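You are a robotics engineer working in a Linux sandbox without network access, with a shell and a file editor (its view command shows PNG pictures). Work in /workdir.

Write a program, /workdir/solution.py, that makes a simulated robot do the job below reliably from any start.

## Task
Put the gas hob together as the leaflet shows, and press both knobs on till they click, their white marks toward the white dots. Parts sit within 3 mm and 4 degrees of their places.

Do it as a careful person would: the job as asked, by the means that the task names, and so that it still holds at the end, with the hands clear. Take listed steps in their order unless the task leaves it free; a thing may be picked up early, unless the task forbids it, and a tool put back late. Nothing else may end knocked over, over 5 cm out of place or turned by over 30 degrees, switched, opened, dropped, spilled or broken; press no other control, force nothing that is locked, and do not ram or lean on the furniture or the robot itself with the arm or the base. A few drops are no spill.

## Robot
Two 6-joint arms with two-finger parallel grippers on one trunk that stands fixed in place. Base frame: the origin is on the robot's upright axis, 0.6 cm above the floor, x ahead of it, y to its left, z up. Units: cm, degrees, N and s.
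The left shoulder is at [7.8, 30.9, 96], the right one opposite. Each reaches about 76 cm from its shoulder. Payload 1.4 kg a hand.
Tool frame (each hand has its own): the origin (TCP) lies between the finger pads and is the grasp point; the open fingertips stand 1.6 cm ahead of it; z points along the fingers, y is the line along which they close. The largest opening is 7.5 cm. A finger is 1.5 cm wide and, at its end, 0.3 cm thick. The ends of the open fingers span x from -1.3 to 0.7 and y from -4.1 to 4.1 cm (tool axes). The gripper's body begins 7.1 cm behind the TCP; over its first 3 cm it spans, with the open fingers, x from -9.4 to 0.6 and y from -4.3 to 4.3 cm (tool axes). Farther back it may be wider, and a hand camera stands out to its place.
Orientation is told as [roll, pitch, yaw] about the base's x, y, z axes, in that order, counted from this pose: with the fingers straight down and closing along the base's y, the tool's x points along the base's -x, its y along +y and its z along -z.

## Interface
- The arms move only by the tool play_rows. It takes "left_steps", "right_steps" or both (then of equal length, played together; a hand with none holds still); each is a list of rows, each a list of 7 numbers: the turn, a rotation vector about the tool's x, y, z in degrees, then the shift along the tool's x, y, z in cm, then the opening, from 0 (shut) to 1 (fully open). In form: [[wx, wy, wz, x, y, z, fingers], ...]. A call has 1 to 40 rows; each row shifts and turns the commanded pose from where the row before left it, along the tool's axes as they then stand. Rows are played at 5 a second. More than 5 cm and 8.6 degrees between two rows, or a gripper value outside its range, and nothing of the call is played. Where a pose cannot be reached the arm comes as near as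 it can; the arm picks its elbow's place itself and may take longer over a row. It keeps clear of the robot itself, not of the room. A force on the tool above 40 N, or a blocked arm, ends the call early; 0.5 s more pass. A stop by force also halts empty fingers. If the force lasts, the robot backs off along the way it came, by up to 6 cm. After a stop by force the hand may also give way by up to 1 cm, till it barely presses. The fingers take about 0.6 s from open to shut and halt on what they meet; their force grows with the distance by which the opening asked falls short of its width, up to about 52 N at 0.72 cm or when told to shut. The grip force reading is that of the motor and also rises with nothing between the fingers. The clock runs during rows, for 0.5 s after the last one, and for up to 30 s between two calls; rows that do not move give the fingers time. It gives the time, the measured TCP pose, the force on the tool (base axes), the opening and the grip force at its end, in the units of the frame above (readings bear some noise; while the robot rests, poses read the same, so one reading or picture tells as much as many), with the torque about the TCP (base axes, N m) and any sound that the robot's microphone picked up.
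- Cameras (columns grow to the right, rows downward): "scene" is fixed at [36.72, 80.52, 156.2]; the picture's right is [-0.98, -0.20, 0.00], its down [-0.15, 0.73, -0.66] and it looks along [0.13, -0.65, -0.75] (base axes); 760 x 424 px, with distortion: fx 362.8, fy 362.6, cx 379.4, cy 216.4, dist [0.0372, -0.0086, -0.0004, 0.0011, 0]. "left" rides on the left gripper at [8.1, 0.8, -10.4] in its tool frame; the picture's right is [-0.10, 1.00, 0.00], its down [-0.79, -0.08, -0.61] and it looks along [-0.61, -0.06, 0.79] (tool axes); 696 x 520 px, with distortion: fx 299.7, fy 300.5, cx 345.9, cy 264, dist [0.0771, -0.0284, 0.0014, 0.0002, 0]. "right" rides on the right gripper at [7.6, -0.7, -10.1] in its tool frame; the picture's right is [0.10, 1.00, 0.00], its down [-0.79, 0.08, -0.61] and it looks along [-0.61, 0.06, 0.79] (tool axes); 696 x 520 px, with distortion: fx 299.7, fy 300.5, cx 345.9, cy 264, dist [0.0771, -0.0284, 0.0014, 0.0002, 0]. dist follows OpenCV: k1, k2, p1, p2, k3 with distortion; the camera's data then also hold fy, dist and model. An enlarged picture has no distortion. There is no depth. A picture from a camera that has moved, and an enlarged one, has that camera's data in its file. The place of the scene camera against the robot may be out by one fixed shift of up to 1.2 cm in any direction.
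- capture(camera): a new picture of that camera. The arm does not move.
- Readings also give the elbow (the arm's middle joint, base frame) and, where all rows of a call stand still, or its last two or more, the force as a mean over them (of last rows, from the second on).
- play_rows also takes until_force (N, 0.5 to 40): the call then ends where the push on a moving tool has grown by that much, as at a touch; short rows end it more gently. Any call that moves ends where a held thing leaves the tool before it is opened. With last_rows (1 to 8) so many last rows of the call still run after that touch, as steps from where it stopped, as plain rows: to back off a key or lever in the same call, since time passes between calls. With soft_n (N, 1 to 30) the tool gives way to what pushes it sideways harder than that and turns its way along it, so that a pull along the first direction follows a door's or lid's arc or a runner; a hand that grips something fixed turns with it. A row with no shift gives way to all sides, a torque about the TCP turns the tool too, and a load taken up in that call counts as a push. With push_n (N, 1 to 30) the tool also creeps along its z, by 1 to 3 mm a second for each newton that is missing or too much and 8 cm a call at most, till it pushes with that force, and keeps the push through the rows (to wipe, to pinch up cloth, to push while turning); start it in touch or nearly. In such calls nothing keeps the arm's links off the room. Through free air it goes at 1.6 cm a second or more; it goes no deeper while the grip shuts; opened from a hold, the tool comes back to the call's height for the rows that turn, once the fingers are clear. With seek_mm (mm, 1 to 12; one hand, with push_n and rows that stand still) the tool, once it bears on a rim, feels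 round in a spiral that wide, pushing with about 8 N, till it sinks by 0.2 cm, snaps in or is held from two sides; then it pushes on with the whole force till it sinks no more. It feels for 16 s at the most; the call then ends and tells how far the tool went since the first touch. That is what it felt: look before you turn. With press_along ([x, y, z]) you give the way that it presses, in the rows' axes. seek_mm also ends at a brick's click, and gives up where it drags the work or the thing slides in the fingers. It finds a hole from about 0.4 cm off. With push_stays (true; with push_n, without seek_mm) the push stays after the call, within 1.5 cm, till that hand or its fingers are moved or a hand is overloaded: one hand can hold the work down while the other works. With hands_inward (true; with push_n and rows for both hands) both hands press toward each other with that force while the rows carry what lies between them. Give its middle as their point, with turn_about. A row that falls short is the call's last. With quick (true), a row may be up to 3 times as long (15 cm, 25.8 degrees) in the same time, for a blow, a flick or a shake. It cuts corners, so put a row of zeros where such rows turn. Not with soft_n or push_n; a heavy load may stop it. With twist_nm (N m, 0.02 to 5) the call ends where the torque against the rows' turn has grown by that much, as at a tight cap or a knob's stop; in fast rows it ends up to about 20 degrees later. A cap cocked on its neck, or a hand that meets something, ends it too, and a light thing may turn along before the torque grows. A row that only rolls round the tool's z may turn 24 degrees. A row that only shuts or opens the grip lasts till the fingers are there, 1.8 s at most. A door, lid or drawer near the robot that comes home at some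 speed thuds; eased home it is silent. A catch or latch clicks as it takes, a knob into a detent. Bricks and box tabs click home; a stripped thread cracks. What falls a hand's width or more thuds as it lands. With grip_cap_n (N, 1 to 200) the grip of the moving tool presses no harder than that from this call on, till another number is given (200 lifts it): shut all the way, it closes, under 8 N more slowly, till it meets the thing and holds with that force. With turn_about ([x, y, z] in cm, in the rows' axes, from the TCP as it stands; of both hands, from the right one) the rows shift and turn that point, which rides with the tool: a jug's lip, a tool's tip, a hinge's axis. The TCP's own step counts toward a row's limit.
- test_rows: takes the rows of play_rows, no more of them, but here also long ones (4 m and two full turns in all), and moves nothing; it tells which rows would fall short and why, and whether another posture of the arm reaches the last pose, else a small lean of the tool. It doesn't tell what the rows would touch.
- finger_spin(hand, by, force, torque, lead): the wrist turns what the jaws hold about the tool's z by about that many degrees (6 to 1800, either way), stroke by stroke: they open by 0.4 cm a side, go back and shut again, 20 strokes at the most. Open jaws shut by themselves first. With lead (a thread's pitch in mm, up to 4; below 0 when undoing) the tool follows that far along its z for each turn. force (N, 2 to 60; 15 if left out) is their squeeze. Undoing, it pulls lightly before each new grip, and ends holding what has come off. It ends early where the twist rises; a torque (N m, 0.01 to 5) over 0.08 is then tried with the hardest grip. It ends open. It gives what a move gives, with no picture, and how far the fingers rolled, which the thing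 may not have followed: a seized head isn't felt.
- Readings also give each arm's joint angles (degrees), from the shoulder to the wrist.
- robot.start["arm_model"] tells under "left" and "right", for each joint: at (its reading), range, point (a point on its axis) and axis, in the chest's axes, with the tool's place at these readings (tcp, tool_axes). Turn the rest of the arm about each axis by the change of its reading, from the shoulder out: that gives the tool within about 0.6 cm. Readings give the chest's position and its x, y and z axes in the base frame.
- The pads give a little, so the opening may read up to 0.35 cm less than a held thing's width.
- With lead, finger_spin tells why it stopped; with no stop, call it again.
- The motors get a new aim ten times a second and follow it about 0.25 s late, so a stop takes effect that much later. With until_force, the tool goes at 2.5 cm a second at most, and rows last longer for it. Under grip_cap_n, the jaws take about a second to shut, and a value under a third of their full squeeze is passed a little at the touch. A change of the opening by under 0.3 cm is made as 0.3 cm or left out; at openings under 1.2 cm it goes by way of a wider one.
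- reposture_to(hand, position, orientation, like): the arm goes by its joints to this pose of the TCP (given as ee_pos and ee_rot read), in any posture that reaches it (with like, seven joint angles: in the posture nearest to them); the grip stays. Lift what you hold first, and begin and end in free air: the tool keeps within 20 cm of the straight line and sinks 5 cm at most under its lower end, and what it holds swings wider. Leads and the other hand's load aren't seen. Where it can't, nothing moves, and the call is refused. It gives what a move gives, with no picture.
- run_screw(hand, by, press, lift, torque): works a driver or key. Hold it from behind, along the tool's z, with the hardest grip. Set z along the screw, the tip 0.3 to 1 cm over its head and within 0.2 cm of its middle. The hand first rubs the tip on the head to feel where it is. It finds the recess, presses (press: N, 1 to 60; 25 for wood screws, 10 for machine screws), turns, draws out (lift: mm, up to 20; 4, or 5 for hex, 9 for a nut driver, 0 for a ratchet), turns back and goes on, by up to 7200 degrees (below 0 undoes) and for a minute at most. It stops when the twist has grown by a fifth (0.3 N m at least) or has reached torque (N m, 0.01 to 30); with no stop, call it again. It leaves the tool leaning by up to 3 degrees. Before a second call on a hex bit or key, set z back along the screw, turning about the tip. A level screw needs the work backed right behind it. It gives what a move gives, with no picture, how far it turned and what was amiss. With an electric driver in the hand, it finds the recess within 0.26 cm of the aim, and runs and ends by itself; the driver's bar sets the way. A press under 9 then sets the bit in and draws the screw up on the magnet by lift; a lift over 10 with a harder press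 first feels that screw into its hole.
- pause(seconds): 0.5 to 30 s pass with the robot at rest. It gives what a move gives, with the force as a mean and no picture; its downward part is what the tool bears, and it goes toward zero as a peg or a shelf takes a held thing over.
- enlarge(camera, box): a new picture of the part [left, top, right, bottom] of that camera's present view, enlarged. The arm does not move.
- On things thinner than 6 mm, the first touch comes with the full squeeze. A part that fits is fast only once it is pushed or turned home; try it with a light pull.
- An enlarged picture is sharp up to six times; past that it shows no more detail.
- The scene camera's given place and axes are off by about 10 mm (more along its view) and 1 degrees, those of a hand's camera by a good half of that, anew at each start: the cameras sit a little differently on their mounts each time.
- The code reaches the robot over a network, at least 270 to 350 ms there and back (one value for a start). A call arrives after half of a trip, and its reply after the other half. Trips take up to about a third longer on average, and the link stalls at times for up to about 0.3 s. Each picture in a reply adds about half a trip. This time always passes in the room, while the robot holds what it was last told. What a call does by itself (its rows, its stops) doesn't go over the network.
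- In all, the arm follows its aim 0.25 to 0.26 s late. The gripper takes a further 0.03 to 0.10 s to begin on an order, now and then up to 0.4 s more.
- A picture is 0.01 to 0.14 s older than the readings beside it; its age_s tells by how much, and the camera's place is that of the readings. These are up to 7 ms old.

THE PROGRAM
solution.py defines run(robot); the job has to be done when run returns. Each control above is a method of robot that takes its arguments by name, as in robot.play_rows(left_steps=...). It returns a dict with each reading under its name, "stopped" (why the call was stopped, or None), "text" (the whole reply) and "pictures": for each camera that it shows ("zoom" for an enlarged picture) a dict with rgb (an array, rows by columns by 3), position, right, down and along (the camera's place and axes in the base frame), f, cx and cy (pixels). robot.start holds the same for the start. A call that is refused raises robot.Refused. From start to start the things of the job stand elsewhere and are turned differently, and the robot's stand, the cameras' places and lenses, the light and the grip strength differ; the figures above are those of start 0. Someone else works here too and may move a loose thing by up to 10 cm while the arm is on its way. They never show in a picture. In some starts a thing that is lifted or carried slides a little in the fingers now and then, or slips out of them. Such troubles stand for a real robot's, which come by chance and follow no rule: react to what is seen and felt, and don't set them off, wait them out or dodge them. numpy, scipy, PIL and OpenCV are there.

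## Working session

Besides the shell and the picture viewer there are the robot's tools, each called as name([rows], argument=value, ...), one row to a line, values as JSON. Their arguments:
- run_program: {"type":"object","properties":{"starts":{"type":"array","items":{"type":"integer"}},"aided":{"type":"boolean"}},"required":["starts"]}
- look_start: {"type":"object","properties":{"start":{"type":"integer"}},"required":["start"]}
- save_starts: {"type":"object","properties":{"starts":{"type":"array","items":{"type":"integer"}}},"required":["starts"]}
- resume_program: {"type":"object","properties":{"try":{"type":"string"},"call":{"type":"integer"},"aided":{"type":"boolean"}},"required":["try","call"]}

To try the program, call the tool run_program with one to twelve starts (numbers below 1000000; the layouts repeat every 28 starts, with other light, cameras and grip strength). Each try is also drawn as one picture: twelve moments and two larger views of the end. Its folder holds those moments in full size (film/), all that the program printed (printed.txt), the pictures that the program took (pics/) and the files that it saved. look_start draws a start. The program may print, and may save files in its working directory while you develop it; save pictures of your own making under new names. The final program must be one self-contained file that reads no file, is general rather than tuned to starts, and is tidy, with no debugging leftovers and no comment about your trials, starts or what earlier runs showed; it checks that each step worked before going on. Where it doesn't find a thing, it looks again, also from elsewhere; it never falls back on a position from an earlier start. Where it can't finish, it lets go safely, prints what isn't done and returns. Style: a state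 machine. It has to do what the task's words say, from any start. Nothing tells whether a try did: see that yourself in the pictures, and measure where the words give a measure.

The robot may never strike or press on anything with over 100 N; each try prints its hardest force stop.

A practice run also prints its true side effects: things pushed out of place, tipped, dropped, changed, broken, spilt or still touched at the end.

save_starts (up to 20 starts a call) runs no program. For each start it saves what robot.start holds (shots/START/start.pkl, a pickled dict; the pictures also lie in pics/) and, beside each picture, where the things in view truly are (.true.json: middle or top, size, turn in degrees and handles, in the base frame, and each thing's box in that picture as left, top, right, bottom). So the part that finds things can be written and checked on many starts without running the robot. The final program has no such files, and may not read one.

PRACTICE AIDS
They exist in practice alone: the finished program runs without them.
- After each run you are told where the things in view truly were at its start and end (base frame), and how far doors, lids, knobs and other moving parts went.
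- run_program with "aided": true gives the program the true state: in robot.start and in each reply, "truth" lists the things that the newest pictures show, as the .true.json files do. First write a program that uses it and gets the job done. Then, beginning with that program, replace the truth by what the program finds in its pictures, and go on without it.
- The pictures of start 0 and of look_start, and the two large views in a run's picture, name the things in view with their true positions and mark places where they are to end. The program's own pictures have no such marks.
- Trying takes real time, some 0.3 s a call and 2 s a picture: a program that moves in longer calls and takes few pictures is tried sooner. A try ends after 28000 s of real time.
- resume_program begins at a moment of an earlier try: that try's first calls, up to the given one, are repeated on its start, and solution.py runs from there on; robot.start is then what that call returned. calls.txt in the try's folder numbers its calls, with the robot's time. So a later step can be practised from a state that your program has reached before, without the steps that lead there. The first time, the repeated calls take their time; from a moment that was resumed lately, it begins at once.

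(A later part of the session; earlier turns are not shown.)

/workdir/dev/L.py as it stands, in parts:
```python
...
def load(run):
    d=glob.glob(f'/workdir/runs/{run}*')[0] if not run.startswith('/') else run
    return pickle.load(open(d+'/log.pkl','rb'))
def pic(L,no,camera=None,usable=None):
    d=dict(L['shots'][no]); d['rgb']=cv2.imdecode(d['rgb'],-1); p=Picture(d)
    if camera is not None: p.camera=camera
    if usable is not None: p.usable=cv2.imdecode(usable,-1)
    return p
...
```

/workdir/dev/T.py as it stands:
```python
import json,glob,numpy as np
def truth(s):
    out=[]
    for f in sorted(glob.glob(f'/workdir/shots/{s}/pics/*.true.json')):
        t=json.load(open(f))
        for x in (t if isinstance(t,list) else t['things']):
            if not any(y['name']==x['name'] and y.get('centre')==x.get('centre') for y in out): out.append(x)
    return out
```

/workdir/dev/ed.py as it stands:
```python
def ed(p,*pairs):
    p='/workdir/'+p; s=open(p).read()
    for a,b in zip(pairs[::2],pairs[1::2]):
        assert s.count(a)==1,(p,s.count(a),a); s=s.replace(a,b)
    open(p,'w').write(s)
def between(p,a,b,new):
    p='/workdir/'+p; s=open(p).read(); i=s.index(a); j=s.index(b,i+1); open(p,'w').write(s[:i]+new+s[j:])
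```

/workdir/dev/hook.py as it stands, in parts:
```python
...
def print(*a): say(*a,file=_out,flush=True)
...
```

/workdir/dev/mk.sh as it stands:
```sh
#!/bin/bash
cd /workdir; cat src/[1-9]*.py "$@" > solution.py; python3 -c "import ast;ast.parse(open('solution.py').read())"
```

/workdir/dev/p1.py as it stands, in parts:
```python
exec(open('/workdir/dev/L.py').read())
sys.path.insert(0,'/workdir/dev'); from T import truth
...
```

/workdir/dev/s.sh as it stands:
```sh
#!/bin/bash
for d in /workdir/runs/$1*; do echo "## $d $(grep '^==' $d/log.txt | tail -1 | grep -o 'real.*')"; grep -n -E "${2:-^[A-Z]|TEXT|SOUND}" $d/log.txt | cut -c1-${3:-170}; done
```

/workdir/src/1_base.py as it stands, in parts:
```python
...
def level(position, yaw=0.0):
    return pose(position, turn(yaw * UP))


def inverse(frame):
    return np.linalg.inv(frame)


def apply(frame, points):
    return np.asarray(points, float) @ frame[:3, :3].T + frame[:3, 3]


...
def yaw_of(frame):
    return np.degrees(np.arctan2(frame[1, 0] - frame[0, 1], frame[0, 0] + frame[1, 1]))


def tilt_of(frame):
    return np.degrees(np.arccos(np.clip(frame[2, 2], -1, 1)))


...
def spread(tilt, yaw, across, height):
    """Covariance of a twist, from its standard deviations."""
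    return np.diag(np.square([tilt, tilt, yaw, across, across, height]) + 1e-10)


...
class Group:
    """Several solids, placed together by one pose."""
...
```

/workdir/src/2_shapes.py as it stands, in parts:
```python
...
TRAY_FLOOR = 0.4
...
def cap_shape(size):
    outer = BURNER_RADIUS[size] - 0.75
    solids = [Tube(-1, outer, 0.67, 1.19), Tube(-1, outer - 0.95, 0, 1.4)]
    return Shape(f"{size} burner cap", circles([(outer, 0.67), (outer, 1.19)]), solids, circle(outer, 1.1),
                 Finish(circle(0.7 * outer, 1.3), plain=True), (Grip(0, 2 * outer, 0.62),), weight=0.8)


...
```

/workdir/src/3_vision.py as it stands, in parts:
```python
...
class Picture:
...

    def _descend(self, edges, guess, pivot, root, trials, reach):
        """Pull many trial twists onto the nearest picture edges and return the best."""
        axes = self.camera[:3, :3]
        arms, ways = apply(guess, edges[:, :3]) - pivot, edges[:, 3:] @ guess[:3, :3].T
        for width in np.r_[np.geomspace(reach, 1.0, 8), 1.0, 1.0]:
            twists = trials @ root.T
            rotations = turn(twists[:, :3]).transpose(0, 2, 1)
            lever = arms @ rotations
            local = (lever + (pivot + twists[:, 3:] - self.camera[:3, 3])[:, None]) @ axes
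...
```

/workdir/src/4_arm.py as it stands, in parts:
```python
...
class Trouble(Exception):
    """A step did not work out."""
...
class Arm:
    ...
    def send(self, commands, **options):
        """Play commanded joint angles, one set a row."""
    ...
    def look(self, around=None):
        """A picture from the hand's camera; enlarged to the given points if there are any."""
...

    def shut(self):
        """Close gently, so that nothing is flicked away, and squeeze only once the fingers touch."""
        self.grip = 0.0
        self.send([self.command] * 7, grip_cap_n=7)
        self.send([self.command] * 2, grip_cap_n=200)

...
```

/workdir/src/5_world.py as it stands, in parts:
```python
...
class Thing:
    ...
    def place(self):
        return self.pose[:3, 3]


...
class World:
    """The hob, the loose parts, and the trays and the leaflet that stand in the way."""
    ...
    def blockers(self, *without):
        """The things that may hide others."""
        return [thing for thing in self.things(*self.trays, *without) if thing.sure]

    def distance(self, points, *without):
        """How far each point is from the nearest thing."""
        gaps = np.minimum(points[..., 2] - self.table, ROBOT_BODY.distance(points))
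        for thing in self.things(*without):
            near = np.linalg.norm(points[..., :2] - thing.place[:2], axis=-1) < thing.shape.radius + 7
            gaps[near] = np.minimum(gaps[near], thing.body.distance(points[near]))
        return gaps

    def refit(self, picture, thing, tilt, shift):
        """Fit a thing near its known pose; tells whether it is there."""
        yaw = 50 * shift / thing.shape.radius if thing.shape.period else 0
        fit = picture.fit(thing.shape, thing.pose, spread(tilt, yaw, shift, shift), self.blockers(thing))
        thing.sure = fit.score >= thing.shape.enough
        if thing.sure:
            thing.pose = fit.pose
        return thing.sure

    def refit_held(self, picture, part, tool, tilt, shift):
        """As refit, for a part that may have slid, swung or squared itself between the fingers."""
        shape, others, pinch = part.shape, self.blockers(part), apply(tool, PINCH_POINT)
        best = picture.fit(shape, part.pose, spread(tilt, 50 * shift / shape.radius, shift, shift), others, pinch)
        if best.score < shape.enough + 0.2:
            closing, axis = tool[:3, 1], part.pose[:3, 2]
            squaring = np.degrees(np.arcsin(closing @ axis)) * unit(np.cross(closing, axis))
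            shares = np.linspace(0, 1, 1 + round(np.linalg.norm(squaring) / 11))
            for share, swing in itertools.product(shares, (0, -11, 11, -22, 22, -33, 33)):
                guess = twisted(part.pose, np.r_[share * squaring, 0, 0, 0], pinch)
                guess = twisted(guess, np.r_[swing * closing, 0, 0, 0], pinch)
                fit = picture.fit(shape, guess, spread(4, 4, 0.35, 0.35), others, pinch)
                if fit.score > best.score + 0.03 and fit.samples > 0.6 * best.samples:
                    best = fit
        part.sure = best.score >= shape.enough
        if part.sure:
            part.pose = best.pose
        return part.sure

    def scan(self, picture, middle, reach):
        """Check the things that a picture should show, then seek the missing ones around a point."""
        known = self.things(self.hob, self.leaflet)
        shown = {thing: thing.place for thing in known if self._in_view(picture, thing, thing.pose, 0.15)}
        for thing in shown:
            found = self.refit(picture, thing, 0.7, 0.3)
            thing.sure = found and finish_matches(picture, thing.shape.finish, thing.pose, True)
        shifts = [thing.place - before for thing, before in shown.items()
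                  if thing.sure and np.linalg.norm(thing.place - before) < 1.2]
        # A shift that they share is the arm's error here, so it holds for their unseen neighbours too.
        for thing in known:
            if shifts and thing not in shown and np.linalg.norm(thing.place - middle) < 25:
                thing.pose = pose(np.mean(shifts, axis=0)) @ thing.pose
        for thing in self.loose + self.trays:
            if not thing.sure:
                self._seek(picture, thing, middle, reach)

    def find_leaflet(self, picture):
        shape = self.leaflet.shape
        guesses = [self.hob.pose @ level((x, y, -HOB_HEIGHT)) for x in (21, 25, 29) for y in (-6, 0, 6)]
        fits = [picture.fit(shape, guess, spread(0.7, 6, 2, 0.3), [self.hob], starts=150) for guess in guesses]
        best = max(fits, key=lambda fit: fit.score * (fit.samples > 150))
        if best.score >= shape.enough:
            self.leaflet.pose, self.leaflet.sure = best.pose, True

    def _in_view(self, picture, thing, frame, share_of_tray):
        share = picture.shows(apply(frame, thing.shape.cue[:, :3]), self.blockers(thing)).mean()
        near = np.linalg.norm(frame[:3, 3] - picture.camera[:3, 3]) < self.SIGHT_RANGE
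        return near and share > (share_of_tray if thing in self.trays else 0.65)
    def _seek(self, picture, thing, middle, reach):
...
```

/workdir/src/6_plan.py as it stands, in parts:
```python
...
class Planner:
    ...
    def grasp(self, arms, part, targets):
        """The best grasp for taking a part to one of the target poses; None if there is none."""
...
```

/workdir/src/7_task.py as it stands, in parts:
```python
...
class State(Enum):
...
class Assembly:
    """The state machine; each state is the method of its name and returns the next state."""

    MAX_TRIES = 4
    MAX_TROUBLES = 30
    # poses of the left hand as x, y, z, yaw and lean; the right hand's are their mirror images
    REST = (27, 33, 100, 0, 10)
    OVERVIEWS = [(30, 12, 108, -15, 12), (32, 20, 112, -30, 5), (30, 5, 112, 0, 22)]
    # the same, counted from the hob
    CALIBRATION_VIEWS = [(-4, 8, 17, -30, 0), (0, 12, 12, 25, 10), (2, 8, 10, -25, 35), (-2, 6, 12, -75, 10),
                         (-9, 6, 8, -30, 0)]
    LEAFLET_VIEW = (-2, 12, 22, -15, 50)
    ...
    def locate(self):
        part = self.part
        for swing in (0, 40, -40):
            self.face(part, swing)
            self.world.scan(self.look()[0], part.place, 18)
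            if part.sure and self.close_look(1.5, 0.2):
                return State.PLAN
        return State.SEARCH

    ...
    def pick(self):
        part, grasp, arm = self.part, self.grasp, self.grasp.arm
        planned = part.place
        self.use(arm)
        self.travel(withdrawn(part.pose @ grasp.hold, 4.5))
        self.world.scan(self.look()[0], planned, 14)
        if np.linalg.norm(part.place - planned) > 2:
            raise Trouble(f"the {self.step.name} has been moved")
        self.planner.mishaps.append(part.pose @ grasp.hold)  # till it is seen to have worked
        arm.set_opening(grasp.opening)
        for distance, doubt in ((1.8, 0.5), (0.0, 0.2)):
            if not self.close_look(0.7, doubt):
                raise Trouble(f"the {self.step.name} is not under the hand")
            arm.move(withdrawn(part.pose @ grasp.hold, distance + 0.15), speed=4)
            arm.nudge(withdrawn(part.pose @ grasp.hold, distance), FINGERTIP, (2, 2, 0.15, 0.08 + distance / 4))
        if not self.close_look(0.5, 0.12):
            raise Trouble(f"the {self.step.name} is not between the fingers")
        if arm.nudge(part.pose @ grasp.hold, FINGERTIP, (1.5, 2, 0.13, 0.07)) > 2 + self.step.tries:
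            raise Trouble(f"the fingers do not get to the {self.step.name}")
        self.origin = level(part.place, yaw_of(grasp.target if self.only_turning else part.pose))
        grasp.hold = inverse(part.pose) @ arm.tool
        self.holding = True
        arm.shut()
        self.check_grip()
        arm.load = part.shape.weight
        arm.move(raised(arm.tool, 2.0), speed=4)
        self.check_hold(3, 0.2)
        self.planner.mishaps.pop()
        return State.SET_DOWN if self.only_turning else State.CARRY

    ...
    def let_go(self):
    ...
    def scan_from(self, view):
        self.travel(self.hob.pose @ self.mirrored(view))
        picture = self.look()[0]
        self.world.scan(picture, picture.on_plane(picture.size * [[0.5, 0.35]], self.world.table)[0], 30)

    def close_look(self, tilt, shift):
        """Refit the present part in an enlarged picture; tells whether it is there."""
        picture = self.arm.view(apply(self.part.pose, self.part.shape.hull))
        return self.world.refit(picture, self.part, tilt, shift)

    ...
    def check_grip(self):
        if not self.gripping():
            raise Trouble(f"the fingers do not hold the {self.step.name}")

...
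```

View /workdir/view/a.png

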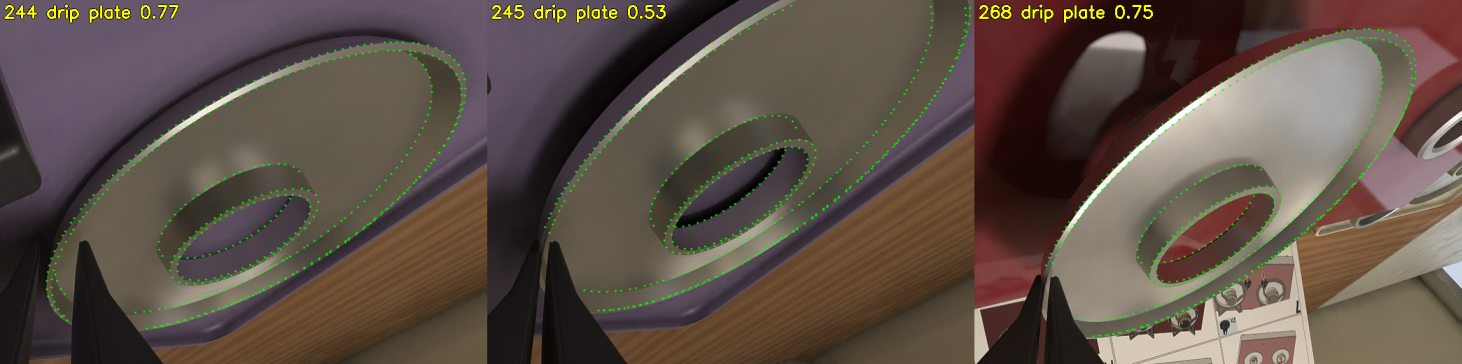

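```bash
cd /workdir && grep -l "has been moved" runs/*/log.txt; python3 - <<'E'
exec(open('dev/ed.py').read())
ed('src/3_vision.py','''    def _descend(self''','''    def thorough_fit(self, shape, guess, doubt, others, pivot=None):
        """As fit; while that fits badly it goes on, from the best pose so far and from farther afield."""
        best = self.fit(shape, guess, doubt, others, pivot)
        for slack, starts in ((1, 60), (6, 400), (1, 60)):
            if best.score > shape.enough + 0.15:
                break
            fit = self.fit(shape, best.pose if slack == 1 else guess, slack * doubt, others, pivot, starts)
            if fit.score > max(best.score, shape.enough) + 0.05 and fit.samples > 0.6 * best.samples:
                best = fit
        return best

    def _descend(self''')
ed('src/5_world.py','fit = picture.fit(thing.shape, thing.pose, spread(tilt, yaw, shift, shift), self.blockers(thing))',
'fit = picture.thorough_fit(thing.shape, thing.pose, spread(tilt, yaw, shift, shift), self.blockers(thing))',
'''        best = picture.fit(shape, part.pose, spread(tilt, 50 * shift / shape.radius, shift, shift), others, pinch)
        if best.score < shape.enough + 0.2:''','''        doubt = spread(tilt, 50 * shift / shape.radius, shift, shift)
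        best = picture.thorough_fit(shape, part.pose, doubt, others, pinch)
        if best.score < shape.enough + 0.2:''',
'''                self._seek(picture, thing, middle, reach)

''','''                self._seek(picture, thing, middle, reach)

    def level_tray(self, picture, part):
        """A piece of a tray's rim tells little about its height: refit it with its floor under the part's foot."""
        for tray in self.trays:
            if tray.pose is None:
                continue
            guess = level((*tray.place[:2], part.place[2] - TRAY_FLOOR), yaw_of(tray.pose))
            if Group(tray.shape.solids, guess).distance(part.place) < 0.1 and abs(guess[2, 3] - tray.place[2]) < 2:
                fit = picture.thorough_fit(tray.shape, guess, spread(0.5, 1, 0.5, 0.03), self.blockers(), part.place)
                tray.pose = fit.pose if fit.score >= tray.shape.enough else guess

''')
ed('src/7_task.py','''            self.world.scan(self.look()[0], part.place, 18)
            if part.sure and self.close_look(1.5, 0.2):
                return State.PLAN''','''            picture = self.look()[0]
            self.world.scan(picture, part.place, 18)
            if part.sure and self.close_look(1.5, 0.2):
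                self.world.level_tray(picture, part)
                return State.PLAN''',
'''        arm.shut()
        self.check_grip()
''','''        arm.shut(gently=grasp.width > 0.3)
        if arm.opening > grasp.width + 0.2:
            self.let_go()
            raise Trouble(f"the fingers have caught more than the {self.step.name}")
        self.check_grip()
''','MAX_TRIES = 4','MAX_TRIES = 6')
ed('src/4_arm.py','''    def shut(self):
        """Close gently, so that nothing is flicked away, and squeeze only once the fingers touch."""
        self.grip = 0.0
        self.send([self.command] * 7, grip_cap_n=7)
        self.send([self.command] * 2, grip_cap_n=200)''','''    def shut(self, gently):
        """Close the fingers; gently, they squeeze only once they touch, so that nothing is flicked away."""
        self.grip = 0.0
        if gently:
            self.send([self.command] * 7, grip_cap_n=7)
        self.send([self.command] * 3, grip_cap_n=200)''')
exec(open('dev/L.py').read())
L=load('022_start8'); f=L['log'][383]; p=pic(L,f['no'],f['camera'],f['usable'])
w=World([cap_shape('small')]); w.trays[0].pose=f['pose']; w.loose[0].pose=L['log'][385]['pose']; w.hob.pose=L['log'][382]['pose']
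print(w.trays[0].place,w.loose[0].place,w.table, apply(inverse(w.trays[0].pose),w.loose[0].place)); w.level_tray(p,w.loose[0]); print(w.trays[0].place,tilt_of(w.trays[0].pose), apply(inverse(w.trays[0].pose),w.loose[0].place))
exec(open('dev/T.py').read())
for x in truth(8):
    if 'tray' in x['name'] or 'cap' in x['name']: print({k:v for k,v in x.items() if k!='box'})
E
```

```text
runs/014_start1/log.txt
runs/015_start23/log.txt
runs/017_start24/log.txt
runs/017_start4/log.txt
[ 60.5  -23.03  73.54] [ 53.96 -13.03  74.85] 74.30976095295917 [-3.75 11.35  1.28]
[ 60.38 -23.25  74.4 ] 0.2845077798018009 [-3.56 11.53  0.41]
{'name': 'large burner cap', 'centre': [37.9, 41.2, 74.9], 'size': [5.9, 5.9, 1.5], 'yaw': 105.0, 'tilt': 0, 'foot_top_z': [74.2, 75.7]}
{'name': 'small burner cap', 'centre': [54.7, -13.1, 74.9], 'size': [4.3, 4.3, 1.5], 'yaw': 102.0, 'tilt': 0, 'foot_top_z': [74.2, 75.7]}
```

```bash
cd /workdir && dev/mk.sh dev/hook.py && python3 - <<'E'
import ast,builtins
src=open('solution.py').read(); t=ast.parse(src)
names={n.id for n in ast.walk(t) if isinstance(n,ast.Name) and isinstance(n.ctx,ast.Load)}
defs={n.id for n in ast.walk(t) if isinstance(n,ast.Name) and isinstance(n.ctx,ast.Store)}|{n.name for n in ast.walk(t) if isinstance(n,(ast.FunctionDef,ast.ClassDef,ast.ExceptHandler))}|{a.arg for a in ast.walk(t) if isinstance(a,ast.arg)}|{a.asname or a.name for a in ast.walk(t) if isinstance(a,ast.alias)}
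print(names-defs-set(dir(builtins)))
E
```

```text
set()
```

run_program(starts=[113,117,126,133,129,135,123,132,120,128])

```text
start 113: the program ran to its end; ended at 1134 s after 577 calls; force stops 0; side effects: none; picture: runs/023_start113/film.png
truly, at the start (base frame, cm): gas hob middle [40.1, 8.0, 77.9], turned -81.0 degrees; drip plate middle [45.9, 53.0, 75.0], turned 96.0 degrees; large burner base middle [50.8, 40.4, 75.6], turned 96.0 degrees; large flame ring middle [40.8, 39.4, 75.2], turned 96.0 degrees; large burner cap middle [31.4, 38.1, 75.1], turned 96.0 degrees; pan support middle [27.0, 50.9, 77.4], turned -84.0 degrees; drip plate middle [57.2, -35.0, 75.0], turned 96.0 degrees; small burner base middle [59.4, -21.7, 75.6], turned 96.0 degrees; small flame ring middle [50.1, -21.0, 75.2], turned 67.0 degrees; small burner cap middle [39.9, -23.4, 75.1], turned 96.0 degrees; pan support middle [38.3, -36.8, 77.4], turned -84.0 degrees; gas knob middle [24.0, 34.7, 75.6], turned -150.0 degrees; gas knob middle [31.5, -24.1, 75.6], turned -49.0 degrees; purple burner tray middle [46.8, -31.8, 74.6], turned -84.0 degrees
truly, at the end (base frame, cm): gas hob middle [40.1, 8.0, 77.9], turned -81.0 degrees; drip plate middle [40.6, 19.1, 80.8], turned 45.0 degrees; large burner base middle [40.7, 19.2, 81.7], turned 70.0 degrees; large flame ring middle [40.6, 19.2, 83.2], turned 75.0 degrees; large burner cap middle [40.6, 19.2, 84.1], turned 44.0 degrees; pan support middle [40.8, 19.2, 83.2], turned -171.0 degrees; drip plate middle [43.9, -2.6, 80.8], turned 133.0 degrees; small burner base middle [43.9, -2.6, 81.7], turned 134.0 degrees; small flame ring middle [43.8, -2.6, 83.2], turned 3.0 degrees; small burner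 cap middle [43.8, -2.7, 84.1], turned 117.0 degrees; pan support middle [44.1, -2.6, 83.2], turned 9.0 degrees; gas knob middle [28.8, 10.8, 81.4], turned -82.0 degrees; gas knob middle [30.1, 1.9, 81.4], turned -81.0 degrees; cream burner tray middle [36.4, 47.7, 74.6], turned -84.0 degrees; purple burner tray middle [47.5, -31.4, 74.6], turned -86.0 degrees

start 117: the program ran to its end; ended at 1497 s after 789 calls; force stops 0; side effects: none; picture: runs/023_start117/film.png
truly, at the start (base frame, cm): gas hob middle [53.0, 4.3, 77.5], turned -85.0 degrees; drip plate middle [55.6, 47.7, 74.6], turned 99.0 degrees; large burner base middle [61.1, 35.4, 75.2], turned 99.0 degrees; large flame ring middle [51.2, 33.9, 74.8], turned 99.0 degrees; large burner cap middle [41.8, 32.2, 74.7], turned 99.0 degrees; pan support middle [36.8, 44.8, 77.0], turned -81.0 degrees; drip plate middle [68.0, -38.8, 74.6], turned 96.0 degrees; small burner base middle [73.0, -22.8, 75.2], turned 95.0 degrees; small flame ring middle [60.2, -26.5, 74.8], turned 96.0 degrees; small burner cap middle [50.8, -27.3, 74.7], turned 96.0 degrees; pan support middle [49.1, -40.7, 77.0], turned -84.0 degrees; gas knob middle [33.5, 30.7, 75.2], turned -116.0 degrees; gas knob middle [40.4, -28.6, 75.2], turned 46.0 degrees; cream burner tray middle [46.4, 42.0, 74.2], turned -81.0 degrees; purple burner tray middle [57.6, -35.6, 74.2], turned -84.0 degrees
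truly, at the end (base frame, cm): gas hob middle [53.0, 4.3, 77.5], turned -85.0 degrees; drip plate middle [54.2, 15.5, 80.4], turned 58.0 degrees; large burner base middle [54.2, 15.5, 81.3], turned 58.0 degrees; large flame ring middle [54.2, 15.6, 82.8], turned 105.0 degrees; large burner cap middle [54.2, 15.5, 83.7], turned 74.0 degrees; pan support middle [54.3, 15.5, 82.8], turned -175.0 degrees; drip plate middle [56.2, -6.5, 80.4], turned 156.0 degrees; small burner base middle [56.3, -6.4, 81.3], turned 52.0 degrees; small flame ring middle [56.2, -6.4, 82.8], turned 117.0 degrees; small burner cap middle [56.2, -6.4, 83.7], turned 117.0 degrees; pan support middle [56.2, -6.4, 82.8], turned 6.0 degrees; gas knob middle [41.9, 7.8, 81.0], turned -85.0 degrees; gas knob middle [42.7, -1.2, 81.0], turned -85.0 degrees; cream burner tray middle [46.4, 42.0, 74.2], turned -81.0 degrees; purple burner tray middle [57.6, -35.6, 74.2], turned -84.0 degrees

start 126: the program ran to its end; ended at 1233 s after 652 calls; force stops 0; side effects: none; picture: runs/023_start126/film.png
truly, at the start (base frame, cm): gas hob middle [43.0, -6.5, 77.2], turned -92.0 degrees; drip plate middle [59.6, 36.2, 74.3], turned 87.0 degrees; large burner base middle [75.9, 18.7, 74.6], turned -115.0 degrees; large flame ring middle [52.3, 23.6, 74.6], turned 87.0 degrees; large burner cap middle [42.8, 24.0, 74.5], turned 87.0 degrees; pan support middle [40.6, 37.3, 76.7], turned -93.0 degrees; drip plate middle [51.9, -52.2, 74.3], turned 82.0 degrees; small burner base middle [57.2, -39.9, 75.0], turned 82.0 degrees; small flame ring middle [47.3, -38.5, 74.6], turned 82.0 degrees; small burner cap middle [38.4, -34.7, 74.5], turned 19.0 degrees; pan support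 middle [33.1, -49.6, 76.7], turned -98.0 degrees; gas knob middle [34.3, 24.3, 74.9], turned -128.0 degrees; gas knob middle [28.5, -34.1, 74.9], turned 69.0 degrees; cream burner tray middle [49.3, 32.6, 74.0], turned -93.0 degrees; purple burner tray middle [42.6, -46.7, 74.0], turned -98.0 degrees
truly, at the end (base frame, cm): gas hob middle [43.0, -6.5, 77.2], turned -92.0 degrees; drip plate middle [45.8, 4.3, 80.1], turned 39.0 degrees; large burner base middle [45.6, 4.5, 81.1], turned 177.0 degrees; large flame ring middle [45.6, 4.5, 82.6], turned 71.0 degrees; large burner cap middle [45.6, 4.6, 83.5], turned 55.0 degrees; pan support middle [45.8, 4.3, 82.5], turned 178.0 degrees; drip plate middle [44.9, -17.6, 80.1], turned 123.0 degrees; small burner base middle [44.8, -17.6, 81.1], turned 111.0 degrees; small flame ring middle [44.7, -17.7, 82.6], turned 111.0 degrees; small burner cap middle [44.6, -17.8, 83.5], turned -28.0 degrees; pan support middle [44.8, -17.7, 82.5], turned -3.0 degrees; gas knob middle [32.4, -1.5, 80.8], turned -93.0 degrees; gas knob middle [32.0, -10.5, 80.8], turned -92.0 degrees; purple burner tray middle [42.6, -46.7, 74.0], turned -98.0 degrees; cream burner tray middle [49.3, 32.6, 74.0], turned -93.0 degrees

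start 133: the program ran to its end; ended at 1121 s after 531 calls; force stops 0; side effects: none; picture: runs/023_start133/film.png
truly, at the start (base frame, cm): gas hob middle [50.0, 12.0, 78.3], turned -83.0 degrees; drip plate middle [57.9, 56.1, 75.4], turned 97.0 degrees; large burner base middle [67.4, 42.0, 76.0], turned -43.0 degrees; large flame ring middle [53.1, 42.4, 75.6], turned 97.0 degrees; large burner cap middle [43.7, 41.0, 75.5], turned 97.0 degrees; pan support middle [39.0, 53.7, 77.8], turned -83.0 degrees; drip plate middle [68.0, -30.1, 75.4], turned -169.0 degrees; small burner base middle [73.8, -11.6, 76.0], turned 32.0 degrees; small flame ring middle [60.7, -16.5, 75.6], turned 97.0 degrees; small burner cap middle [49.8, -16.5, 75.5], turned -170.0 degrees; pan support middle [50.0, -31.0, 77.8], turned -83.0 degrees; gas knob middle [35.6, 40.5, 76.0], turned -87.0 degrees; gas knob middle [42.8, -18.4, 76.0], turned -48.0 degrees; cream burner tray middle [48.5, 50.7, 75.0], turned -83.0 degrees; purple burner tray middle [58.4, -25.7, 75.0], turned -83.0 degrees
truly, at the end (base frame, cm): gas hob middle [50.0, 12.0, 78.3], turned -83.0 degrees; drip plate middle [50.7, 23.1, 81.2], turned 74.0 degrees; large burner base middle [50.7, 23.3, 82.1], turned -67.0 degrees; large flame ring middle [50.6, 23.2, 83.6], turned 76.0 degrees; large burner cap middle [50.6, 23.2, 84.5], turned 74.0 degrees; pan support middle [39.0, 53.7, 77.8], turned -83.0 degrees; drip plate middle [53.4, 1.5, 81.2], turned -86.0 degrees; small burner base middle [53.5, 1.5, 82.1], turned 130.0 degrees; small flame ring middle [53.4, 1.4, 83.6], turned 119.0 degrees; small burner cap middle [52.4, -20.7, 75.5], turned -107.0 degrees; pan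 support middle [50.2, -31.0, 77.8], turned -82.0 degrees; gas knob middle [35.6, 40.5, 76.0], turned -87.0 degrees; gas knob middle [43.0, -18.3, 76.0], turned -48.0 degrees; cream burner tray middle [48.5, 50.7, 75.0], turned -83.0 degrees; purple burner tray middle [58.6, -25.6, 75.0], turned -83.0 degrees

start 129: the program ran to its end; ended at 1117 s after 573 calls; force stops 0; side effects: none; picture: runs/023_start129/film.png
truly, at the start (base frame, cm): gas hob middle [40.0, 8.4, 77.6], turned -75.0 degrees; drip plate middle [43.3, 53.4, 74.7], turned 102.0 degrees; large burner base middle [49.3, 41.4, 75.3], turned 102.0 degrees; large flame ring middle [39.5, 39.4, 74.9], turned 102.0 degrees; large burner cap middle [30.3, 37.3, 74.8], turned 102.0 degrees; pan support middle [24.7, 49.6, 77.1], turned -78.0 degrees; drip plate middle [65.4, -29.4, 74.7], turned 109.0 degrees; small burner base middle [64.6, -16.0, 75.3], turned 109.0 degrees; small flame ring middle [55.1, -19.2, 74.9], turned 109.0 degrees; small burner cap middle [46.1, -22.0, 74.8], turned 109.0 degrees; pan support middle [47.5, -35.5, 77.1], turned -71.0 degrees; gas knob middle [22.0, 35.4, 75.3], turned -113.0 degrees; gas knob middle [38.7, -26.0, 75.3], turned -147.0 degrees; purple burner tray middle [54.6, -28.6, 74.3], turned -71.0 degrees; cream burner tray middle [34.3, 47.3, 74.3], turned -78.0 degrees; hob leaflet middle [71.7, 16.5, 86.9], turned -87.0 degrees
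truly, at the end (base frame, cm): gas hob middle [40.0, 8.4, 77.6], turned -75.0 degrees; drip plate middle [39.5, 19.6, 80.5], turned 58.0 degrees; large burner base middle [39.4, 19.7, 81.4], turned 73.0 degrees; large flame ring middle [39.4, 19.9, 82.9], turned 73.0 degrees; large burner cap middle [39.3, 19.9, 83.8], turned 42.0 degrees; pan support middle [39.5, 19.6, 82.9], turned -165.0 degrees; drip plate middle [44.9, -1.7, 80.5], turned -178.0 degrees; small burner base middle [44.9, -1.7, 81.4], turned 139.0 degrees; small flame ring middle [44.8, -1.8, 82.9], turned 124.0 degrees; small burner cap middle [44.8, -1.8, 83.8], turned 124.0 degrees; pan support middle [45.0, -1.7, 82.9], turned 15.0 degrees; gas knob middle [21.6, 35.1, 75.3], turned -155.0 degrees; gas knob middle [38.7, -26.0, 75.3], turned -147.0 degrees; cream burner tray middle [34.3, 47.3, 74.3], turned -78.0 degrees; purple burner tray middle [54.6, -28.7, 74.3], turned -71.0 degrees

start 135: the program ran to its end; ended at 1196 s after 619 calls; force stops 0; side effects: none; picture: runs/023_start135/film.png
truly, at the start (base frame, cm): gas hob middle [51.6, 7.0, 77.0], turned -101.0 degrees; drip plate middle [73.9, 46.1, 74.1], turned 78.0 degrees; large burner base middle [77.8, 31.6, 74.8], turned 156.0 degrees; large flame ring middle [64.8, 34.8, 74.4], turned 78.0 degrees; large burner cap middle [55.5, 36.6, 74.3], turned 78.0 degrees; pan support middle [55.3, 50.2, 76.5], turned -102.0 degrees; drip plate middle [55.8, -37.3, 74.1], turned 78.0 degrees; small burner base middle [65.3, -24.5, 74.8], turned 140.0 degrees; small flame ring middle [52.2, -23.2, 74.4], turned 78.0 degrees; small burner cap middle [42.9, -21.0, 74.3], turned 78.0 degrees; pan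 support middle [37.2, -33.3, 76.5], turned -102.0 degrees; gas knob middle [47.1, 38.2, 74.7], turned -137.0 degrees; gas knob middle [34.7, -19.0, 74.7], turned -67.0 degrees; purple burner tray middle [46.9, -31.1, 73.8], turned -102.0 degrees; cream burner tray middle [63.2, 44.2, 73.8], turned -102.0 degrees
truly, at the end (base frame, cm): gas hob middle [51.6, 7.0, 77.0], turned -101.0 degrees; drip plate middle [55.8, 17.5, 79.9], turned 88.0 degrees; large burner base middle [55.8, 17.4, 80.9], turned 98.0 degrees; large flame ring middle [55.7, 17.5, 82.4], turned 46.0 degrees; large burner cap middle [55.7, 17.5, 83.3], turned 51.0 degrees; pan support middle [55.8, 17.5, 82.3], turned 169.0 degrees; drip plate middle [51.7, -4.2, 79.9], turned 127.0 degrees; small burner base middle [51.7, -4.3, 80.9], turned 174.0 degrees; small flame ring middle [51.6, -4.4, 82.4], turned 97.0 degrees; small burner cap middle [51.6, -4.3, 83.3], turned 97.0 degrees; pan support middle [51.6, -4.2, 82.3], turned -101.0 degrees; gas knob middle [41.8, 13.5, 80.6], turned -101.0 degrees; gas knob middle [40.1, 4.6, 80.6], turned -102.0 degrees; purple burner tray middle [46.9, -31.1, 73.8], turned -102.0 degrees

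start 123: the program ran to its end; ended at 1301 s after 674 calls; force stops 0; side effects: none; picture: runs/023_start123/film.png
truly, at the start (base frame, cm): gas hob middle [43.8, 12.5, 78.3], turned -78.0 degrees; drip plate middle [48.3, 57.0, 75.4], turned 102.0 degrees; large burner base middle [54.4, 45.0, 76.1], turned 102.0 degrees; large flame ring middle [44.6, 43.0, 75.7], turned 102.0 degrees; large burner cap middle [35.4, 40.8, 75.6], turned 102.0 degrees; pan support middle [29.7, 53.2, 77.9], turned -78.0 degrees; drip plate middle [65.8, -27.2, 75.4], turned 104.0 degrees; small burner base middle [69.1, -9.6, 76.1], turned 16.0 degrees; small flame ring middle [56.3, -16.2, 75.7], turned 104.0 degrees; small burner cap middle [48.2, -15.5, 75.6], turned 155.0 degrees; pan support middle [47.4, -31.9, 77.9], turned -76.0 degrees; gas knob middle [27.1, 38.9, 76.0], turned -113.0 degrees; gas knob middle [36.3, -21.1, 76.0], turned 59.0 degrees; cream burner tray middle [39.4, 50.9, 75.1], turned -78.0 degrees; purple burner tray middle [55.1, -25.6, 75.1], turned -76.0 degrees
truly, at the end (base frame, cm): gas hob middle [43.8, 12.5, 78.3], turned -78.0 degrees; drip plate middle [43.7, 23.8, 81.2], turned 70.0 degrees; large burner base middle [43.7, 23.7, 82.2], turned 67.0 degrees; large flame ring middle [43.7, 23.8, 83.7], turned 69.0 degrees; large burner cap middle [43.7, 23.9, 84.6], turned 69.0 degrees; pan support middle [43.9, 23.8, 83.7], turned -168.0 degrees; drip plate middle [48.3, 2.2, 81.2], turned 131.0 degrees; small burner base middle [48.2, 2.1, 82.2], turned 43.0 degrees; small flame ring middle [48.2, 2.0, 83.7], turned 130.0 degrees; small burner cap middle [48.2, 2.0, 84.6], turned 107.0 degrees; pan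 support middle [48.3, 2.0, 83.7], turned 12.0 degrees; gas knob middle [32.3, 14.7, 81.9], turned -79.0 degrees; gas knob middle [34.2, 5.9, 81.9], turned -78.0 degrees; cream burner tray middle [39.4, 50.9, 75.1], turned -78.0 degrees; purple burner tray middle [55.1, -25.6, 75.1], turned -76.0 degrees

start 132: the program ran to its end; ended at 1181 s after 606 calls; force stops 0; side effects: none; picture: runs/023_start132/film.png
truly, at the start (base frame, cm): gas hob middle [51.2, 1.9, 78.7], turned -99.0 degrees; drip plate middle [72.0, 41.9, 75.8], turned 80.0 degrees; large burner base middle [73.1, 28.5, 76.5], turned 80.0 degrees; large flame ring middle [63.3, 30.3, 76.1], turned 80.0 degrees; large burner cap middle [53.9, 31.8, 76.0], turned 80.0 degrees; pan support middle [53.3, 45.3, 78.2], turned -100.0 degrees; drip plate middle [54.6, -43.0, 75.8], turned 78.0 degrees; small burner base middle [58.9, -29.9, 76.5], turned -10.0 degrees; small flame ring middle [51.0, -29.0, 76.1], turned 78.0 degrees; small burner cap middle [41.8, -26.7, 76.0], turned 78.0 degrees; pan support middle [36.0, -39.0, 78.2], turned -102.0 degrees; gas knob middle [43.1, 33.8, 76.4], turned 74.0 degrees; gas knob middle [31.1, -25.1, 76.4], turned -89.0 degrees; purple burner tray middle [45.7, -36.8, 75.5], turned -102.0 degrees; cream burner tray middle [61.4, 39.5, 75.5], turned -100.0 degrees
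truly, at the end (base frame, cm): gas hob middle [51.2, 1.9, 78.7], turned -99.0 degrees; drip plate middle [54.9, 12.5, 81.6], turned 8.0 degrees; large burner base middle [55.0, 12.5, 82.6], turned 10.0 degrees; large flame ring middle [55.0, 12.6, 84.1], turned 40.0 degrees; large burner cap middle [55.0, 12.6, 85.0], turned 41.0 degrees; pan support middle [55.0, 12.4, 84.0], turned 171.0 degrees; drip plate middle [51.7, -9.4, 81.6], turned 128.0 degrees; small burner base middle [51.7, -9.3, 82.6], turned 11.0 degrees; small flame ring middle [51.6, -9.4, 84.1], turned 99.0 degrees; small burner cap middle [51.7, -9.4, 85.0], turned 99.0 degrees; pan support middle [51.7, -9.4, 84.0], turned -9.0 degrees; gas knob middle [41.2, 8.0, 82.3], turned -98.0 degrees; gas knob middle [39.9, -0.9, 82.3], turned -100.0 degrees; purple burner tray middle [45.7, -36.8, 75.5], turned -102.0 degrees; cream burner tray middle [61.4, 39.5, 75.5], turned -100.0 degrees

start 120: the program ran to its end; ended at 309 s after 115 calls; force stops 0; side effects: none; picture: runs/023_start120/film.png
truly, at the start (base frame, cm): gas hob middle [47.9, 13.3, 78.0], turned -75.0 degrees; drip plate middle [50.0, 58.0, 75.1], turned 105.0 degrees; large burner base middle [56.7, 46.3, 75.7], turned 105.0 degrees; large flame ring middle [47.0, 43.8, 75.3], turned 105.0 degrees; large burner cap middle [37.9, 41.1, 75.2], turned 105.0 degrees; pan support middle [31.6, 53.1, 77.5], turned -75.0 degrees; drip plate middle [71.9, -24.5, 75.1], turned 105.0 degrees; small burner base middle [74.6, -7.0, 75.7], turned -159.0 degrees; small flame ring middle [62.3, -13.6, 75.3], turned 105.0 degrees; small burner cap middle [54.7, -13.1, 75.2], turned 102.0 degrees; pan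 support middle [53.5, -29.4, 77.5], turned -75.0 degrees; gas knob middle [29.7, 38.8, 75.7], turned -110.0 degrees; gas knob middle [44.8, -17.9, 75.7], turned -40.0 degrees; cream burner tray middle [41.4, 51.4, 74.7], turned -75.0 degrees
truly, at the end (base frame, cm): gas hob middle [47.9, 13.3, 78.0], turned -75.0 degrees; drip plate middle [50.0, 58.0, 75.1], turned 105.0 degrees; large burner base middle [56.7, 46.3, 75.7], turned 105.0 degrees; large flame ring middle [47.0, 43.8, 75.3], turned 105.0 degrees; large burner cap middle [37.9, 41.1, 75.2], turned 105.0 degrees; pan support middle [31.6, 53.1, 77.5], turned -75.0 degrees; drip plate middle [65.0, -15.5, 76.5], turned 142.0 degrees; small burner base middle [74.6, -6.7, 75.7], turned -159.0 degrees; small flame ring middle [62.3, -13.4, 75.3], turned 105.0 degrees; pan support middle [53.6, -29.2, 77.5], turned -75.0 degrees; gas knob middle [29.7, 38.8, 75.7], turned -110.0 degrees; gas knob middle [44.8, -17.7, 75.7], turned -40.0 degrees; cream burner tray middle [41.4, 51.4, 74.7], turned -75.0 degrees; purple burner tray middle [61.2, -22.8, 74.7], turned -75.0 degrees

start 128: the program ran to its end; ended at 1115 s after 594 calls; force stops 0; side effects: none; picture: runs/023_start128/film.png
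truly, at the start (base frame, cm): gas hob middle [45.8, -5.6, 77.2], turned -100.0 degrees; drip plate middle [64.5, 35.3, 74.3], turned 79.0 degrees; large burner base middle [65.5, 21.9, 75.0], turned 79.0 degrees; large flame ring middle [55.6, 23.8, 74.6], turned 79.0 degrees; large burner cap middle [45.2, 23.4, 74.6], turned -16.0 degrees; pan support middle [45.9, 39.0, 76.8], turned -101.0 degrees; drip plate middle [51.8, -50.4, 74.3], turned 78.0 degrees; small burner base middle [61.1, -35.9, 75.0], turned 60.0 degrees; small flame ring middle [48.1, -36.3, 74.6], turned 78.0 degrees; small burner cap middle [38.8, -34.1, 74.5], turned 78.0 degrees; pan support middle [33.2, -46.4, 76.8], turned -102.0 degrees; gas knob middle [37.9, 26.9, 74.9], turned -136.0 degrees; gas knob middle [32.7, -33.3, 74.9], turned -99.0 degrees; cream burner tray middle [53.9, 33.1, 74.0], turned -101.0 degrees; purple burner tray middle [42.9, -44.2, 74.0], turned -102.0 degrees
truly, at the end (base frame, cm): gas hob middle [45.8, -5.6, 77.2], turned -100.0 degrees; drip plate middle [49.9, 5.0, 80.1], turned 38.0 degrees; large burner base middle [49.8, 5.0, 81.1], turned 14.0 degrees; large flame ring middle [49.8, 5.0, 82.6], turned 52.0 degrees; large burner cap middle [49.9, 5.1, 83.5], turned -41.0 degrees; pan support middle [49.8, 5.0, 82.6], turned 170.0 degrees; drip plate middle [46.1, -16.9, 80.1], turned 128.0 degrees; small burner base middle [46.1, -16.8, 81.1], turned 81.0 degrees; small flame ring middle [46.1, -16.9, 82.6], turned 113.0 degrees; small burner cap middle [46.1, -16.9, 83.5], turned 113.0 degrees; pan support middle [46.1, -16.8, 82.6], turned -10.0 degrees; gas knob middle [35.9, 0.7, 80.8], turned -99.0 degrees; gas knob middle [34.4,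 -8.2, 80.8], turned -100.0 degrees; purple burner tray middle [42.9, -44.2, 74.0], turned -102.0 degrees; cream burner tray middle [53.9, 33.1, 74.0], turned -101.0 degrees
```

```bash
cd /workdir && dev/s.sh 023 "^[A-Z]|TEXT" 130 | grep -v -i "click\|snap"; ls runs/023_start120
```

```text
## /workdir/runs/023_start113 real1363
426:PICK: the small flame ring (small burner) is not seen in the fingers
699:PICK: the left arm stopped: out of reach
791:The hob is assembled.
## /workdir/runs/023_start117 real1706
362:PICK: the fingers do not get to the small burner base (small burner)
855:The hob is assembled.
## /workdir/runs/023_start120 real340
267:CARRY: the right arm stopped: stopped in row 19 (right hand): the held thing left the tool; the commanded pose is now the meas
431:The drip plate (small burner) was not found.
433:Not done: drip plate (small burner), drip plate (large burner), large burner base (large burner), small burner base (small bur
## /workdir/runs/023_start123 real1529
711:PICK: the fingers do not get to the knob (small burner)
735:PICK: the fingers do not get to the knob (small burner)
1034:The hob is assembled.
## /workdir/runs/023_start126 real1522
626:CARRY: the left arm stopped: stopped in row 9 (left hand): the held thing left the tool; the commanded pose is now the measure
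850:The hob is assembled.
## /workdir/runs/023_start128 real1303
304:PICK: the drip plate (large burner) has been moved
503:CARRY: the left arm stopped: stopped in row 11 (left hand): the held thing left the tool; the commanded pose is now the measur
818:The hob is assembled.
## /workdir/runs/023_start129 real1337
578:INSPECT: the pan support (small burner) does not sit right
718:PLAN: no way to grasp the knob (large burner)
736:PLAN: no way to grasp the knob (large burner)
754:PLAN: no way to grasp the knob (large burner)
766:PLAN: no way to grasp the knob (large burner)
778:PLAN: no way to grasp the knob (large burner)
784:Not done: knob (large burner), knob (small burner)
## /workdir/runs/023_start132 real1373
751:The hob is assembled.
## /workdir/runs/023_start133 real1199
385:CARRY: the small burner base (small burner) cannot be put down as it is held
594:CARRY: the right arm stopped: stopped in row 6 (right hand): the held thing left the tool; the commanded pose is now the measu
669:CARRY: the small burner cap (small burner) cannot be put down as it is held
714:CARRY: the small burner cap (small burner) cannot be put down as it is held
809:The small burner cap (small burner) was not found.
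811:Not done: small burner cap (small burner), pan support (small burner), pan support (large burner), knob (large burner), knob (
## /workdir/runs/023_start135 real1378
709:The hob is assembled.
calls.txt
film
film.png
log.pkl
log.txt
pics
printed.txt
solution.py
```

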